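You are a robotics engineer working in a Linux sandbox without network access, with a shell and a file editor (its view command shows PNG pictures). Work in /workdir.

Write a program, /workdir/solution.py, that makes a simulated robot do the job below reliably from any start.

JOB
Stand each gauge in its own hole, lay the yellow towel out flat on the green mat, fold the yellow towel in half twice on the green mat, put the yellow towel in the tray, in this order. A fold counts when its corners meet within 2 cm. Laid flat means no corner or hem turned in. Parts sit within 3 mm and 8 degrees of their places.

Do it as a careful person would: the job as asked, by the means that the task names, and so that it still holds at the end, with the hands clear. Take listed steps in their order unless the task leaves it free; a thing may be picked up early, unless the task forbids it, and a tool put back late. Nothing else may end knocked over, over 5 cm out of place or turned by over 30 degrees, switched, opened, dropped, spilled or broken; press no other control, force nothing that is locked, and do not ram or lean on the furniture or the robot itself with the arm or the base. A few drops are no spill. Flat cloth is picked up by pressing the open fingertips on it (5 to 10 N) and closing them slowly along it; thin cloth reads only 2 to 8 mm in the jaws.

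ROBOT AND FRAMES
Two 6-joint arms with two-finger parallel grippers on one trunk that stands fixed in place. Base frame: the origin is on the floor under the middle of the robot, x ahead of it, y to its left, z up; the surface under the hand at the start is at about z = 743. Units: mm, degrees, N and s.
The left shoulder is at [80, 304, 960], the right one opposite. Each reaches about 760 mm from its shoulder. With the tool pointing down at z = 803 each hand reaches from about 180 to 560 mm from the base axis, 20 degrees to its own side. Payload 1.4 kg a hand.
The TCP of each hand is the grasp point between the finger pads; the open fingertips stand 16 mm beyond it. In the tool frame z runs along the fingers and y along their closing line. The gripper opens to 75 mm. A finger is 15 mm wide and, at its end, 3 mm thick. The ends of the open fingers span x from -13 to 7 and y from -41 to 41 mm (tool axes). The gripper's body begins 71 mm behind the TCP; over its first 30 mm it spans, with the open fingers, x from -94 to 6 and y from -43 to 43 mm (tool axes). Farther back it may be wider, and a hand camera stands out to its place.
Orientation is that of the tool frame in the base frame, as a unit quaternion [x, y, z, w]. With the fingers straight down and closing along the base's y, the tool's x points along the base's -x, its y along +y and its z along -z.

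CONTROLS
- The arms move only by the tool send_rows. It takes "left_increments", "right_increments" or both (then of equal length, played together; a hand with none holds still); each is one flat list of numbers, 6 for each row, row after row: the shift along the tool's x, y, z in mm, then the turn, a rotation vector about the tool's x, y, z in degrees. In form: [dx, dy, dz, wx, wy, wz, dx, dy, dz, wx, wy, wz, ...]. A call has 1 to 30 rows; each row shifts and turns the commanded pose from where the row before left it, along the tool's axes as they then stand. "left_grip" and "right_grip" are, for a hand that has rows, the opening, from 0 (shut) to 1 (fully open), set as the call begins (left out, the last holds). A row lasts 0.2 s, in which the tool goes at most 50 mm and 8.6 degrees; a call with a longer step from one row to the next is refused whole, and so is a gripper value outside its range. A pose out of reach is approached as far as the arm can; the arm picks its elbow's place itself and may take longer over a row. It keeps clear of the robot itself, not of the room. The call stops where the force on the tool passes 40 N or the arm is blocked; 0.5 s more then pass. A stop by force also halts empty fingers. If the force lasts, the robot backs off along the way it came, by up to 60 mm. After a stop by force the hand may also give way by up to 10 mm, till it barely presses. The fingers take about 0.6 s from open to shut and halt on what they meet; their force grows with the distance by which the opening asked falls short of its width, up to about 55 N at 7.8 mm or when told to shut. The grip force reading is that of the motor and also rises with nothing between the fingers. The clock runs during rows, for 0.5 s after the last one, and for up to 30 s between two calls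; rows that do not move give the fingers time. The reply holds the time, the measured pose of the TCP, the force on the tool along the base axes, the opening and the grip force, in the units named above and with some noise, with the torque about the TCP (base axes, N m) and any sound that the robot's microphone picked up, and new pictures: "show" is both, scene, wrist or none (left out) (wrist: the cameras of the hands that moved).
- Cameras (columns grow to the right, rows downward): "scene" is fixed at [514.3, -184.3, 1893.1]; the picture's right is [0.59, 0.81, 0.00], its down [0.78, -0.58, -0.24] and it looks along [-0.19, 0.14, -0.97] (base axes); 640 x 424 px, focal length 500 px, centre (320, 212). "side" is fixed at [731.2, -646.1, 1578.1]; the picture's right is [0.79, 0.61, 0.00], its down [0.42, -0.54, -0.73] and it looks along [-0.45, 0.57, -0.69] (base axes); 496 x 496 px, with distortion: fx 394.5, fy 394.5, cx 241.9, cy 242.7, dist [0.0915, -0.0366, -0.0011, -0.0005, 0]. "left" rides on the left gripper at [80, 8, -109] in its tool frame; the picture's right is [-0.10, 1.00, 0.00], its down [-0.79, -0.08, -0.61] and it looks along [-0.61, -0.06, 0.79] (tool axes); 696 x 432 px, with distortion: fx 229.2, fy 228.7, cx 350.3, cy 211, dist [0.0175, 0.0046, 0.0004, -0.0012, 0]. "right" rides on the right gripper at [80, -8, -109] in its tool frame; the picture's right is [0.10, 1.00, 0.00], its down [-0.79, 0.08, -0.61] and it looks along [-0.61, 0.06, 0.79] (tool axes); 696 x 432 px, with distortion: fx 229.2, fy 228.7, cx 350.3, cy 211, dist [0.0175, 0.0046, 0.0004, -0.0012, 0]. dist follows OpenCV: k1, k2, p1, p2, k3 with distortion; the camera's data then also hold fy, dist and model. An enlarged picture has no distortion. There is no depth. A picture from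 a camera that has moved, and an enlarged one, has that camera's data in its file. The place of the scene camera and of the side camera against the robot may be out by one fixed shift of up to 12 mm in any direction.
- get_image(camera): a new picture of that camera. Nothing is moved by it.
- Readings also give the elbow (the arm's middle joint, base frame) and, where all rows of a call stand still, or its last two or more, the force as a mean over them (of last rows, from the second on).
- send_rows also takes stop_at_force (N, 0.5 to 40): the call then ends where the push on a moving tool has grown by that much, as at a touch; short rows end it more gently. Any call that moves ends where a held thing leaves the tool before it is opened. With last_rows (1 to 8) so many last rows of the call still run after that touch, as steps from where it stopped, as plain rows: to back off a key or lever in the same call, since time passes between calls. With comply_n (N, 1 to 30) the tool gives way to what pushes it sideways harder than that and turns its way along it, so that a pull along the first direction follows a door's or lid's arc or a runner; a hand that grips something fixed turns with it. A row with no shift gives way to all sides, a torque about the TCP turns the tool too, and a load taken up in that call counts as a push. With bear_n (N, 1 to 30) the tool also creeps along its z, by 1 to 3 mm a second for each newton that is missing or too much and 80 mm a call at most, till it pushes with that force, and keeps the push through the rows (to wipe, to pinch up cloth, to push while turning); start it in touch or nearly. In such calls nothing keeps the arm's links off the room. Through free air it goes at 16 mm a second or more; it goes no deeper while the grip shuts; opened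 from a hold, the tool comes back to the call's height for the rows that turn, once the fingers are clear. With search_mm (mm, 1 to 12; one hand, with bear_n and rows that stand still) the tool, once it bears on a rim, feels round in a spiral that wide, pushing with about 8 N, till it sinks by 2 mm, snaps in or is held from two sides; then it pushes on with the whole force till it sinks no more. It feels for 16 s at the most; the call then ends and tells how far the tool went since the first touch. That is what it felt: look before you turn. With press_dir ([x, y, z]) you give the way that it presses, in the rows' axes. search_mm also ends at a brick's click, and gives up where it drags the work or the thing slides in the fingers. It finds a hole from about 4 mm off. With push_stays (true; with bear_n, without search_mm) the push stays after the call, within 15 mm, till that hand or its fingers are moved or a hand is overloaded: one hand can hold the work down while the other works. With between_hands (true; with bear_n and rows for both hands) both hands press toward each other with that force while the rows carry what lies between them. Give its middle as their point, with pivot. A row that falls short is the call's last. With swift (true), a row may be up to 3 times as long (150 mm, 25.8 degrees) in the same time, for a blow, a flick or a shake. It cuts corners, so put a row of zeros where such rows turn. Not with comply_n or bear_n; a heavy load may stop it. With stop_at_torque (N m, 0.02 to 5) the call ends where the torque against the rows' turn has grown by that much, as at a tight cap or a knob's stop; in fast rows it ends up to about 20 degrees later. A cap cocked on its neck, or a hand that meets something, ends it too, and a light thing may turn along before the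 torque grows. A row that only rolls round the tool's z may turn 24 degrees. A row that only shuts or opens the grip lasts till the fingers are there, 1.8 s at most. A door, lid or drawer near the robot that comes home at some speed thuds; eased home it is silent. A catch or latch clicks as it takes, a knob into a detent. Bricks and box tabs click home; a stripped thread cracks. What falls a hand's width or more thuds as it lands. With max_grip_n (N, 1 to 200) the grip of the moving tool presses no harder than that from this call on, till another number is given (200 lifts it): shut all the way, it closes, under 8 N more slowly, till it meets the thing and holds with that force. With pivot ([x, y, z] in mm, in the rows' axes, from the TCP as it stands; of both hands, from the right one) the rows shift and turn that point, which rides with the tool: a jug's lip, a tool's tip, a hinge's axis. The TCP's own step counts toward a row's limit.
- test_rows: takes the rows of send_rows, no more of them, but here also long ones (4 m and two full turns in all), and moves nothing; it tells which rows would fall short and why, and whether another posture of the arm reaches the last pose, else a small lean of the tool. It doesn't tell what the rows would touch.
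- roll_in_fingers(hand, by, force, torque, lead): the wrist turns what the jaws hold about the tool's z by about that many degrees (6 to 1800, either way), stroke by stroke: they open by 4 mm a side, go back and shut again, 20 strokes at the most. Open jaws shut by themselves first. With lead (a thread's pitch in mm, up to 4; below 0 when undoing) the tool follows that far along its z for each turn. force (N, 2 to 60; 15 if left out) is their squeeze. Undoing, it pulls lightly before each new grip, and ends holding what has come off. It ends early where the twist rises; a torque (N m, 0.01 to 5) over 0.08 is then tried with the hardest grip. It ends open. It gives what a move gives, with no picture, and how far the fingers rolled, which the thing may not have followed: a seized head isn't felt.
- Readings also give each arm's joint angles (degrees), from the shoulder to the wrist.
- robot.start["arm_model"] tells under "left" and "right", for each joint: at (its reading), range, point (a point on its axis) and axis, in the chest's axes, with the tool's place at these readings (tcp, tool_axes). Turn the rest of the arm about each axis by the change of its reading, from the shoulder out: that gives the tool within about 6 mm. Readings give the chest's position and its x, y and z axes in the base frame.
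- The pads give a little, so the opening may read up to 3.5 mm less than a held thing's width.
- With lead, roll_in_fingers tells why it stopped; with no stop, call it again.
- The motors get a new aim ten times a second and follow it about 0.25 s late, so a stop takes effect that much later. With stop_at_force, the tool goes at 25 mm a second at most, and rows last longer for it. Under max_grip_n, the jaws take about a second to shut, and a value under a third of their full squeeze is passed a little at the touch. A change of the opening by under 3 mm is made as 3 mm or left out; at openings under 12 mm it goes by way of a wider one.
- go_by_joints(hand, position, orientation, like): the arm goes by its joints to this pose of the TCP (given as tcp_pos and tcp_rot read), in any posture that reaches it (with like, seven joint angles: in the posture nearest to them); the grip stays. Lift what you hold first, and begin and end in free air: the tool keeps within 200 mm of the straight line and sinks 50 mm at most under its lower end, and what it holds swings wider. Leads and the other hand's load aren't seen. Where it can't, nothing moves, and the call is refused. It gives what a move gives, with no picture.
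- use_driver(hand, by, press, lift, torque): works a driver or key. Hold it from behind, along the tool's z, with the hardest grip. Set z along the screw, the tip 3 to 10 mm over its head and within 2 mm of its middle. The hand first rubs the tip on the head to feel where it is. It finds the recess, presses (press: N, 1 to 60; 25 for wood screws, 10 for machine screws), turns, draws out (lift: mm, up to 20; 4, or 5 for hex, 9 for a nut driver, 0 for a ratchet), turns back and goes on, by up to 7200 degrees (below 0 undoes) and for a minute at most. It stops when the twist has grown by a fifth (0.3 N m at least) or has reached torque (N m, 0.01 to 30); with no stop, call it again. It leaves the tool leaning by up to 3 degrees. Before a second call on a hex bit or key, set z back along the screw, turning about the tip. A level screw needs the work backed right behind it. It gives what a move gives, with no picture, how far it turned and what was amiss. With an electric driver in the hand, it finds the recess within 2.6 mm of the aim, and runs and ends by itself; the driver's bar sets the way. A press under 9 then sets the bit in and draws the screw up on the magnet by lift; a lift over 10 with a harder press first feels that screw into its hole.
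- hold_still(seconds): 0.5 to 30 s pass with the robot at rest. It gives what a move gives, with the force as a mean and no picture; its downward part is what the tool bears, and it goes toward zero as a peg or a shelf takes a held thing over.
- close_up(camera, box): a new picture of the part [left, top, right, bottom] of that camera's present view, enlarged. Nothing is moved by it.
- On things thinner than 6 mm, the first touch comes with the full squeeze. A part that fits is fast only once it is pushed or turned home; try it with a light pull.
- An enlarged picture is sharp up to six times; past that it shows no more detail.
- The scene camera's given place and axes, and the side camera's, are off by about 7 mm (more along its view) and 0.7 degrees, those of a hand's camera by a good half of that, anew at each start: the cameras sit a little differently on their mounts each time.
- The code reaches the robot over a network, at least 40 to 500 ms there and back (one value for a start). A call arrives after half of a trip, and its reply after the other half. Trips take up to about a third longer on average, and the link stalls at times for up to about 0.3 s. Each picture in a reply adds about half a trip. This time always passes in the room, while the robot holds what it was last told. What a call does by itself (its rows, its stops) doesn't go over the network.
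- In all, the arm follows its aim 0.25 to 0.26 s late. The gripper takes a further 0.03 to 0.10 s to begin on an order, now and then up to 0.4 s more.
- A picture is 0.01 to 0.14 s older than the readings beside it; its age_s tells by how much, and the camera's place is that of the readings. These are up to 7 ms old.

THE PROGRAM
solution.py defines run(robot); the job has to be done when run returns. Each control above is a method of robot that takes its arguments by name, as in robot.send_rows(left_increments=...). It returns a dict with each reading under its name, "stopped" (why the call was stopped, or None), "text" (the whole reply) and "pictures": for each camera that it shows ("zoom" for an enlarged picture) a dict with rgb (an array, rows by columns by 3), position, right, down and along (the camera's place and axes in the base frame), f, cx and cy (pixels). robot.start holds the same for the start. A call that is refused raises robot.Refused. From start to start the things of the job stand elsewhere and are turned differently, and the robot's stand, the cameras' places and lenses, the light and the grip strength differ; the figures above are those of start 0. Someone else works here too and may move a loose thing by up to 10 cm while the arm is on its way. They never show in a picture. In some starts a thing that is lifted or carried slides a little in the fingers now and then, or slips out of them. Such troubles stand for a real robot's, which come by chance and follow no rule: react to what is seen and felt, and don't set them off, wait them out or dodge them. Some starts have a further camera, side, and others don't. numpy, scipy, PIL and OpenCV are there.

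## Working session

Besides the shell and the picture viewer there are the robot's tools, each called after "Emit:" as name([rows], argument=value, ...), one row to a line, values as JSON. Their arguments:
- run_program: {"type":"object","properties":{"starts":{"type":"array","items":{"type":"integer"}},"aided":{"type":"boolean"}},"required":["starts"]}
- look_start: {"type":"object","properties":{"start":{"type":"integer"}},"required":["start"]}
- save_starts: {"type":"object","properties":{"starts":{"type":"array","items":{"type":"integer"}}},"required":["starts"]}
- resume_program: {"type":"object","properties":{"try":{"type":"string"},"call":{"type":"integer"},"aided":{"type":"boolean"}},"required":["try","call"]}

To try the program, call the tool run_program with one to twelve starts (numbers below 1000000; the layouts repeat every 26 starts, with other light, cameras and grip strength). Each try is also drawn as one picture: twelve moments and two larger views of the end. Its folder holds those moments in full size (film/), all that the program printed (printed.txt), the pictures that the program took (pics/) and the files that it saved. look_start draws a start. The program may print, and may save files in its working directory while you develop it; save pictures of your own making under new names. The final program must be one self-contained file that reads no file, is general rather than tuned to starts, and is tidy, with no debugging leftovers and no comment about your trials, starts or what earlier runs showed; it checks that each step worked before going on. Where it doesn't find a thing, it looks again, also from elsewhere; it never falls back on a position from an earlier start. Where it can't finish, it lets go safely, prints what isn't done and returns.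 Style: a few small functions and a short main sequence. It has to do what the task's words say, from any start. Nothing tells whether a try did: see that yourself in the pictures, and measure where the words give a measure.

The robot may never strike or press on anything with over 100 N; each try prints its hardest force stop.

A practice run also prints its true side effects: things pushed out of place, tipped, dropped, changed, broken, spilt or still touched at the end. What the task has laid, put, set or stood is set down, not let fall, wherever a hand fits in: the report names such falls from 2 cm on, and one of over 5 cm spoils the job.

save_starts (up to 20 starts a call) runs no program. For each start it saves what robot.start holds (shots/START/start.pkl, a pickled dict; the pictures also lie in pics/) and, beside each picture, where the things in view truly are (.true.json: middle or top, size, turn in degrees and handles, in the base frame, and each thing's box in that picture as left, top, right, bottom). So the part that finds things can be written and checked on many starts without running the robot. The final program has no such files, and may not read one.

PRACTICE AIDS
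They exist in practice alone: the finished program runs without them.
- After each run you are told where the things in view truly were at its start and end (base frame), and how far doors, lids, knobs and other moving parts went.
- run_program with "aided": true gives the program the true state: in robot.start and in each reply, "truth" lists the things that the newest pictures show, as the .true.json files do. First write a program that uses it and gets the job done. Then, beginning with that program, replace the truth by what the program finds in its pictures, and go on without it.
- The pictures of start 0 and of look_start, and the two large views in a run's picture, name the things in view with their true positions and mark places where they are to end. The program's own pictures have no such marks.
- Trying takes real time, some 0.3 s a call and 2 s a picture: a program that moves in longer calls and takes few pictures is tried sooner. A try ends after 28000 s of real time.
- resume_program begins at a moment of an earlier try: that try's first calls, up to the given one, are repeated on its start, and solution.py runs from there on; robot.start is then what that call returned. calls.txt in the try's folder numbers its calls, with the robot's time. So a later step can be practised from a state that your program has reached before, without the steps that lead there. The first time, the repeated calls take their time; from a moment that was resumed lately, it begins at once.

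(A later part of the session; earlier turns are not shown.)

```bash
cd /workdir; ls; wc -l src/*; cat src/a_core.py
```

```text
__pycache__
around.pkl
bl.pkl
build.sh
cal.pkl
cam.py
kin.py
last.py
lib.py
mont.py
mv.py
mv2.py
pics
poses.pkl
res.sh
runs
shots
show.py
show2.py
solution.py
src
src_ctx3
start0
state
t1.py
t10.py
t11.py
t12.py
t13.py
t14.py
t15.py
t16.py
t17.py
t18.py
t19.py
t2.py
t20.py
t21.py
t22.py
t23.py
t24.py
t25.py
t26.py
t27.py
t28.py
t29.py
t3.py
t30.py
t31.py
t32.py
t33.py
t34.py
t35.py
t36.py
t4.py
t5.py
t6.py
t7.py
t8.py
t9.py
tab.py
v
  437 src/a_core.py
  132 src/b_calib.py
    7 src/c_plan.py
  173 src/d_see.py
   71 src/dev.py
  452 src/e_gauges.py
   25 src/x1.py
   56 src/x2.py
   18 src/x3.py
   55 src/x4.py
   31 src/x5.py
    7 src/x6.py
   25 src/y0.py
   59 src/y1.py
  104 src/y2.py
   21 src/y3.py
   32 src/z1.py
   14 src/z2.py
    6 src/z3.py
   15 src/z4.py
 1740 total
import cv2
import numpy as np
from scipy import ndimage
from scipy.optimize import least_squares, linear_sum_assignment
from scipy.spatial.transform import Rotation

TABLE_Z, MAT_Z, MAT_HALF = 740.0, 743.0, 260.0
UP = np.array([0.0, 0.0, 1.0])


class Failed(Exception):
    """A step could not be done."""


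# ---------------------------------------------------------------- geometry

def rot(x=0.0, y=0.0, z=0.0):
    return cv2.Rodrigues(np.radians([x, y, z]).astype(float))[0]


def rotvec(R):
    """Rotation vector in degrees, exact for tiny turns too."""
    v = np.array([R[2, 1] - R[1, 2], R[0, 2] - R[2, 0], R[1, 0] - R[0, 1]]) / 2
    if np.trace(R) > 2.99:
        return np.degrees(v * (1 + v @ v / 6))
    return np.degrees(cv2.Rodrigues(R)[0].ravel())


def frame(p=(0, 0, 0), R=None):
    T = np.eye(4)
    T[:3, 3] = p
    T[:3, :3] = np.eye(3) if R is None else R
    return T


def twist(x):
    return frame(x[:3], rot(*x[3:6]))


def flat(x, y, yaw, z=0.0):
    return frame((x, y, z), rot(z=yaw))


def inv(T):
    return frame(-T[:3, :3].T @ T[:3, 3], T[:3, :3].T)


def apply(T, points):
    return np.asarray(points, float) @ T[:3, :3].T + T[:3, 3]


def shifted(T, by):
    return frame(T[:3, 3] + by, T[:3, :3])


def blend(A, B, t):
    turn = rot(*(t * rotvec(A[:3, :3].T @ B[:3, :3])))
    return frame(A[:3, 3] + t * (B[:3, 3] - A[:3, 3]), A[:3, :3] @ turn)


def unit(v):
    return v / (np.linalg.norm(v, axis=-1, keepdims=True) + 1e-12)


def dist(a, b):
    return np.linalg.norm(np.subtract(a, b), axis=-1)


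def heading(v):
    return np.degrees(np.arctan2(v[1], v[0]))


def toward(angle):
    return np.array([np.cos(np.radians(angle)), np.sin(np.radians(angle))])


def wrap(angle):
    return (angle + 180) % 360 - 180


def tool(p, yaw=0.0, tilt=0.0):
    """Tool pose with level jaws, the fingers leaning by tilt from straight down toward yaw."""
    return frame(p, rot(z=yaw) @ rot(y=-tilt) @ np.diag([-1.0, 1.0, -1.0]))


# ---------------------------------------------------------------- cameras

class View:
    """A picture with the pose of its camera."""

    def __init__(self, pic):
        self.rgb = pic["rgb"]
        u, _, vt = np.linalg.svd(np.array([pic["right"], pic["down"], pic["along"]]).T)
        self.pose = self.read = frame(pic["position"], u @ vt)
        self.f = pic["f"]
        self.K = np.array([[self.f, 0, pic["cx"]], [0, pic.get("fy", self.f), pic["cy"]], [0, 0, 1.0]])
        self.dist = np.array(pic.get("dist", np.zeros(5)), float)

    @property
    def eye(self):
        return self.pose[:3, 3]

    def pixels(self, points, pose=None):
        p = apply(inv(self.pose if pose is None else pose), points)
        x, y = p[..., 0] / np.maximum(p[..., 2], 1), p[..., 1] / np.maximum(p[..., 2], 1)
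        k1, k2, p1, p2, k3 = self.dist
        r = np.minimum(x * x + y * y, 6.0)
        g = 1 + r * (k1 + r * (k2 + r * k3))
        u, v = x * g + 2 * p1 * x * y + p2 * (r + 2 * x * x), y * g + p1 * (r + 2 * y * y) + 2 * p2 * x * y
        return np.stack([self.f * u + self.K[0, 2] - 0.5, self.K[1, 1] * v + self.K[1, 2] - 0.5], -1)

    def rays(self, pixels):
        """Unit rays in the camera's own axes."""
        n = cv2.undistortPoints(np.asarray(pixels, float).reshape(-1, 1, 2) + 0.5, self.K, self.dist).reshape(-1, 2)
        return unit(np.c_[n, np.ones(len(n))])

    def on_level(self, pixels, z):
        d = self.rays(pixels) @ self.pose[:3, :3].T
        return self.eye + d * ((z - self.eye[2]) / np.minimum(d[:, 2], -1e-3))[:, None]

    def shows(self, pixels, margin=0):
        size = np.array(self.rgb.shape[1::-1])
        return ((pixels >= margin) & (pixels <= size - 1 - margin)).all(-1)

    def from_above(self, image, centre, half, z, step):
        """The image laid onto a level plane: columns along x, rows along y."""
        g = np.arange(-half, half, step)
        x, y = np.meshgrid(g + centre[0], g + centre[1])
        m = self.pixels(np.dstack([x, y, np.full_like(x, z)])).astype(np.float32)
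        return cv2.remap(image, m[..., 0], m[..., 1], cv2.INTER_LINEAR)


def sample(image, pixels):
    return ndimage.map_coordinates(image, [pixels[..., 1], pixels[..., 0]], order=1, mode="nearest")


class Colours:
    """Masks of the things' colours in a picture."""

    def __init__(self, rgb, blur=0.8):
        r, g, b = cv2.GaussianBlur(rgb.astype(np.float32), (0, 0), blur).transpose(2, 0, 1)
        self.light = (r + g + b) / 3
        total = r + g + b + 15
        self.greenness, self.warmth = (g - (r + b) / 2) / total, (r - b) / total
        self.redness, self.yellowness = (r - g) / total, (g - b) / total
        self.green = (self.greenness > 0.04) & (self.redness < -0.04)
        self.red = (self.redness > 0.22) & (self.yellowness < 0.08)
        self.yellow = (self.yellowness > 0.17) & (self.redness > 0)
        self.oak = (self.warmth > 0.06) & (self.yellowness > 0.015) & (self.redness > 0) & ~self.red & ~self.yellow


def blobs(mask, least):
    """The connected parts of a mask, the largest first."""
    _, labels, stats, _ = cv2.connectedComponentsWithStats(mask.astype(np.uint8))
    order = 1 + np.argsort(-stats[1:, cv2.CC_STAT_AREA])
    return [labels == i for i in order if stats[i, cv2.CC_STAT_AREA] >= least]


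def outline(mask):
    contours, _ = cv2.findContours(mask.astype(np.uint8), cv2.RETR_EXTERNAL, cv2.CHAIN_APPROX_NONE)
    return max(contours, key=cv2.contourArea)[:, 0].astype(float)


def find_edges(field, pixels, normals, reach):
    """Where the field falls most steeply along each normal: the pixels, and by how much it falls."""
    s = np.arange(-reach - 1, reach + 1.01, 0.25)
    values = sample(field, pixels[:, None] + s[:, None] * normals[:, None])
    fall = values[:, :-8] - values[:, 8:]
    near = np.abs(np.arange(fall.shape[1]) - fall.argmax(1)[:, None]) < 7
    weight = np.clip(fall - 0.6 * fall.max(1, keepdims=True), 0, None) * near
    return pixels + normals * (weight @ s[4:-4] / (weight.sum(1) + 1e-9))[:, None], fall.max(1)


# ---------------------------------------------------------------- arms

SHOULDER_OUT, UPPER_ARM, FOREARM, WRIST_DROP, ELBOW_STRAIGHT = 20.0, 264.0, 252.3, 74.0, 13.76
WRIST_IN_TOOL = np.array([-44.0, 0.0, -166.3])
JOINT_LOW = np.array([-140.0, -80.0, 29.0, -86.0, -86.0, -116.0])
JOINT_HIGH = np.array([140.0, 115.0, 170.0, 86.0, 86.0, 116.0])
PLAY = np.array([0.165, 0, 0, 0, 0, 0])  # degrees by which a joint trails its motor
SOFTNESS = np.array([0.72, 0.72, 0.72, 5.7, 5.7, 5.7])  # degrees for each N m
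BEAM = (flat(50, 0, 0), (112, 432), 0, 885)
# Balls (x, y, z, radius) in the tool frame that cover the fingers, the gripper's body, the wrist and the camera.
HAND = np.array([(x, side * y, z, r) for side in (1, -1) for x, y, z, r in (
    (3, 14, 12, 5), (-9, 14, 12, 5), (-5, 16, -5, 11), (-10, 20, -35, 16), (-15, 30, -75, 22), (-65, 25, -90, 30))]
    + [(-44, 0, -130, 40), (-44, 0, -166, 45), (30, 4, -109, 10), (55, 6, -109, 8), (80, 8, -109, 17)], float)


def clearance(T, things, balls=HAND):
    """The least gap between the hand and the things, each an upright rounded box: (place, half size, radius, top)."""
    centres, gaps = apply(T, balls[:, :3]), []
    for place, half, radius, top in things:
        out = np.linalg.norm(np.maximum(np.abs(apply(inv(place), centres)[:, :2]) - half, 0), axis=1) - radius
        gaps.append(np.hypot(np.maximum(out, 0), np.maximum(centres[:, 2] - top, 0)))
    return (np.array(gaps) - balls[:, 3]).min()


class Arm:
    """Kinematics of one arm. Its errors: six joint offsets, a shift of its base, and the seat of its camera."""

    def __init__(self, name, start):
        self.name = name
        self.side = 1 if name == "left" else -1
        points = np.add(start["arm_model"][name]["point"], start["chest position"])
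        self.base = np.r_[points[0, :2], points[1, 2]]
        self.errors, self.command, self.held, self.load, self.sag = np.zeros(15), None, None, 0.0, np.zeros(6)
        self.usual, self.lately, self.run, self.q = np.zeros((2, 6)), np.zeros((2, 6)), np.zeros(6), np.zeros(6)
        self.read(start)
        self.mount = inv(self.forward(self.motors)) @ View(start["pictures"][name]).read

    def read(self, reply):
        turn = Rotation.from_quat(reply[self.name + "_tcp_rot"]).as_matrix()
        self.follow(frame(reply[self.name + "_tcp_pos"], turn))
        self.width, self.angles = reply[self.name + "_width"], list(reply[self.name + "_joint angles"])

    def follow(self, T):
        """Takes in the tool's pose as the motors tell it."""
        self.motors = self.solve(T)
        self.q = np.clip(self.q, self.motors - PLAY, self.motors + PLAY)

    def forward(self, q):
        a, b, c = np.radians([q[1], q[1] + q[2] - ELBOW_STRAIGHT, q[1] + q[2] + q[3] - 180])
        out = SHOULDER_OUT + UPPER_ARM * np.sin(a) + FOREARM * np.sin(b) - WRIST_DROP * np.sin(c)
        up = UPPER_ARM * np.cos(a) + FOREARM * np.cos(b) - WRIST_DROP * np.cos(c)
        R = rot(z=q[0]) @ rot(y=np.degrees(c)) @ rot(x=q[4]) @ rot(z=q[5]) @ np.diag([-1.0, 1.0, -1.0])
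        return frame(self.base + np.r_[out * toward(q[0]), up] - R @ WRIST_IN_TOOL, R)

    def solve(self, T):
        wrist = apply(T, WRIST_IN_TOOL) - self.base
        M = rot(z=-heading(wrist)) @ T[:3, :3] @ np.diag([-1.0, 1.0, -1.0])
        pitch = np.arctan2(M[0, 2], M[2, 2])
        out = np.hypot(*wrist[:2]) - SHOULDER_OUT + WRIST_DROP * np.sin(pitch)
        up = wrist[2] + WRIST_DROP * np.cos(pitch)
        cosine = (out ** 2 + up ** 2 - UPPER_ARM ** 2 - FOREARM ** 2) / (2 * UPPER_ARM * FOREARM)
        bend = np.arccos(np.clip(cosine, -1, 1))
        lift = np.arctan2(out, up) - np.arctan2(FOREARM * np.sin(bend), UPPER_ARM + FOREARM * np.cos(bend))
        q = np.degrees([0, lift, bend, pitch - lift - bend, -np.arcsin(np.clip(M[1, 2], -1, 1)),
                        np.arctan2(M[1, 0], M[1, 1])])
        return q + [heading(wrist), 0, ELBOW_STRAIGHT - 100 * max(cosine - 1, 0), 180 - ELBOW_STRAIGHT, 0, 0]

    def true_pose(self, q, errors):
        return shifted(self.forward(q + errors[:6]), errors[6:9])

    def true_camera(self, q, errors):
        return self.true_pose(q, errors) @ self.mount @ twist(errors[9:])

    @property
    def pose(self):
        return self.true_pose(self.q, self.errors)

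    @property
    def at(self):
        return self.pose[:3, 3]

    def joints(self, T):
        return self.solve(shifted(T, -self.errors[6:9])) - self.errors[:6]

    def margin(self, *poses):
        """Degrees left to the nearest joint limit."""
        q = np.array([self.joints(T) for T in poses])
        return min((q - JOINT_LOW).min(), (JOINT_HIGH - q).min())

    def upright(self, p, yaw, least=0):
        """The pose at p with the least tilt that the arm takes with ease."""
        poses = [tool(p, yaw, tilt) for tilt in range(least, 95, 5)]
        return max(poses, key=lambda T: min(self.margin(T), 4))

    def bearing(self, p):
        return heading(np.subtract(p[:2], self.base[:2]))

    def lead(self, q, way):
        """Degrees by which each joint's aim has to lie ahead of it to move it that way (1 or -1)."""
        out = dist(apply(self.forward(q), WRIST_IN_TOOL)[:2], self.base[:2]) / 500
        friction = np.array([0.42, 0.1 + 1.8 * out, 0.95, 1.25, 1.15, 0.8])
        return way * (friction + PLAY) - [0, 0.25, 0.2, 0.15, 0, 0] + np.where(way > 0, *(self.usual + self.lately))

    def aims(self, path):
        """Joint aims that make the joints follow the path in spite of their friction and the load."""
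        aims, last, lead = [self.command], self.q, np.clip(self.command - self.sag - self.q, -4, 4)
        for q in np.clip(path, JOINT_LOW, JOINT_HIGH):
            way, share = np.where(q > last, 1, -1), np.minimum(np.abs(q - last) / 0.1, 1)
            self.lately = self.lately * np.exp(-np.abs(q - last) / 3)
            self.run = np.where(way * self.run > 0, self.run, self.run * (1 - share)) + q - last
            lead = lead + share * (self.lead(q, way) - lead)
            levers = np.degrees([self.forward(q + turn)[2, 3] - self.forward(q)[2, 3] for turn in np.eye(6)]) / 1000
            self.sag = SOFTNESS * levers * self.load
            aims.append(q + lead + self.sag)
            last = q
        self.command, self.q = aims[-1], last - self.run
        return aims

    def learn(self, before):
        """After a free move, the joints that moved show how much lead they take."""
        way = np.where(self.run > 0, 1, -1)
        more = np.clip(self.command - self.sag - self.q - self.lead(self.q, way), -0.8, 0.8)
        sure = ((np.abs(self.q - before) > 0.15) | (more * way > 0)) & (np.abs(self.run) > 0.1)
        sure = np.array([way > 0, way < 0]) & sure
        self.lately = self.lately + sure * more
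        lasting = 0.15 * sure * self.lately
        self.usual, self.lately = self.usual + lasting, self.lately - lasting


def steps_between(A, B, mm, degrees):
    return max(dist(A[:3, 3], B[:3, 3]) / mm, np.linalg.norm(rotvec(A[:3, :3].T @ B[:3, :3])) / degrees)


def eased(path):
    """The path from its second point on, slowing down at the end."""
    return path[1:-1] + [path[-1] + share * (path[-2] - path[-1]) for share in (0.4, 0.1, 0)]


def row(A, B):
    step = inv(A) @ B
    return [float(v) for v in np.r_[step[:3, 3], rotvec(step[:3, :3])]]


class Rig:
    """The robot: two arms, their cameras and the fixed cameras."""

    def __init__(self, robot):
        self.robot = robot
        self.left, self.right = self.arms = [Arm(name, robot.start) for name in ("left", "right")]
        self.plain = {name: View(pic) for name, pic in robot.start["pictures"].items()}
        self.fixed = {name: view.read for name, view in self.plain.items() if name in ("scene", "side")}
        self.mat = None

    def call(self, control, **arguments):
        reply = getattr(self.robot, control)(**arguments)
        for arm in self.arms:
            arm.read(reply)
        return reply

    def camera(self, name):
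        arm = self.left if name == "left" else self.right
        return self.fixed[name] if name in self.fixed else arm.true_camera(arm.q, arm.errors)

    def look(self, camera, around=None, margin=8):
        """A picture; with points given, enlarged to the part that shows them."""
        if around is None:
            view = View(self.robot.get_image(camera=camera)["pictures"][camera])
        else:
            pixels = self.plain[camera].pixels(around, self.camera(camera))
            size = np.array(self.plain[camera].rgb.shape[1::-1])
            middle = np.clip((pixels.min(0) + pixels.max(0)) / 2, 0, size)
            half = np.maximum((pixels.max(0) - pixels.min(0)) / 2 + margin, size / 12)
            box = np.r_[np.maximum(middle - half, 0), np.minimum(middle + half, size)]
            view = View(self.robot.close_up(camera=camera, box=[int(v) for v in box])["pictures"]["zoom"])
        for arm in self.arms:
            if arm.name == camera:
                arm.follow(view.read @ inv(arm.mount))
                view.q = arm.q
        view.pose = self.camera(camera)
        return view

    def take_command(self, arm):
        """Aims the arm at where it stands, so that the pose which the rows start from is known."""
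        T, arm.command = arm.forward(arm.q + arm.sag), arm.q + arm.sag
        try:
            self.call("go_by_joints", hand=arm.name, position=T[:3, 3].tolist(), like=arm.angles,
                      orientation=Rotation.from_matrix(T[:3, :3]).as_quat().tolist())
        except self.robot.Refused as e:
            DEBUG('refused', e)

    def play(self, paths, grips=None, rest=2, pressing=False, **options):
        """Runs joint paths of equal length, one point a row."""
        for arm in paths:
            if arm.command is None:
                self.take_command(arm)
        if rest:
            paths = {arm: eased([arm.q] + path) for arm, path in paths.items()}
        before = {arm: arm.q for arm in paths}
        aims = {arm: arm.aims(path) for arm, path in paths.items()}
        rows = {arm: [] for arm in paths}
        for k in range(len(next(iter(paths.values())))):
            ends = {arm: (arm.forward(q[k]), arm.forward(q[k + 1])) for arm, q in aims.items()}
            n = 1 + int(max(steps_between(A, B, 49, 8.4) for A, B in ends.values()))
            for arm, (A, B) in ends.items():
                rows[arm] += [row(blend(A, B, i / n), blend(A, B, (i + 1) / n)) for i in range(n)]
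        for arm in paths:
            rows[arm] += [[0.0] * 6] * rest
        for arm, width in (grips or {}).items():
            options[arm.name + "_grip"] = float(np.clip(width / 75, 0, 1))
        for k in range(0, len(next(iter(rows.values()))), 30):
            part = {arm.name + "_increments": sum(r[k:k + 30], []) for arm, r in rows.items()}
            stopped = self.call("send_rows", **part, **options)["stopped"]
            if stopped:
                for arm in paths:
                    arm.command = None
                raise Failed(stopped)
        for arm, path in paths.items():
            DEBUG_MOVE(arm, paths[arm], rest, pressing)
            if rest and not pressing:
                if np.abs(arm.q - np.clip(path[-1], JOINT_LOW, JOINT_HIGH)).max() < 2.5:
                    arm.learn(before[arm])
                else:
                    DEBUG('astray', arm.name, path[-1], arm.q - path[-1])
                    arm.command = None

    def move(self, routes, speed=200.0, wiggle=0.0, **options):
        """Takes each hand straight from pose to pose of its route, all in step, swaying sideways by wiggle mm."""
        paths, last = {arm: [] for arm in routes}, {arm: arm.pose for arm in routes}
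        for k in range(len(next(iter(routes.values())))):
            n = 1 + int(max(steps_between(last[arm], r[k], speed / 5, speed / 28) for arm, r in routes.items()))
            for arm, route in routes.items():
                paths[arm] += [arm.joints(blend(last[arm], route[k], (i + 1) / n)) for i in range(n)]
                last[arm] = route[k]
        for arm, path in paths.items():
            for k, q in enumerate(path[:-1]):
                q[0] += (-1) ** (k // 2) * np.degrees(wiggle / dist(arm.at[:2], arm.base[:2]))
        self.play(paths, **options)

    def swing(self, goals, degrees=7.0, **options):
        """Takes the hands to their goals by turning each joint evenly, without dipping or nearing the robot's beam."""
        turns = {arm: arm.joints(T) - arm.q for arm, T in goals.items()}
        shares = np.linspace(0, 1, 2 + int(np.abs(list(turns.values())).max() / degrees))[1:]
        paths = {arm: [] for arm in goals}
        for arm, goal in goals.items():
            gap = min(30, clearance(arm.pose, [BEAM]), clearance(goal, [BEAM]))
            for t in shares:
                T = arm.true_pose(arm.q + t * turns[arm], arm.errors)
                dip = (1 - t) * arm.at[2] + t * goal[2, 3] - T[2, 3]
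                lifts = [shifted(T, (max(dip, 0) + lift) * UP) for lift in range(0, 100, 10)]
                paths[arm].append(arm.joints(next((T for T in lifts if clearance(T, [BEAM]) > gap - 1), lifts[-1])))
        self.play(paths, **options)

    def settle(self, goals, within=1.5, tries=3):
        """Takes out what is left of the hands' errors after a move."""
        for _ in range(tries):
            off = {arm: [T] for arm, T in goals.items() if steps_between(arm.pose, T, within, within * 0.7) > 1}
            if off:
                self.move(off, 60, rest=1)

    def grip(self, widths, rows=4, **options):
        """Sets the jaws while the hands stand still."""
        still = {arm.name + "_increments": [0.0] * 6 * rows for arm in widths}
        grips = {arm.name + "_grip": float(np.clip(w / 75, 0, 1)) for arm, w in widths.items() if w is not None}
        return self.call("send_rows", **still, **grips, **options)
```

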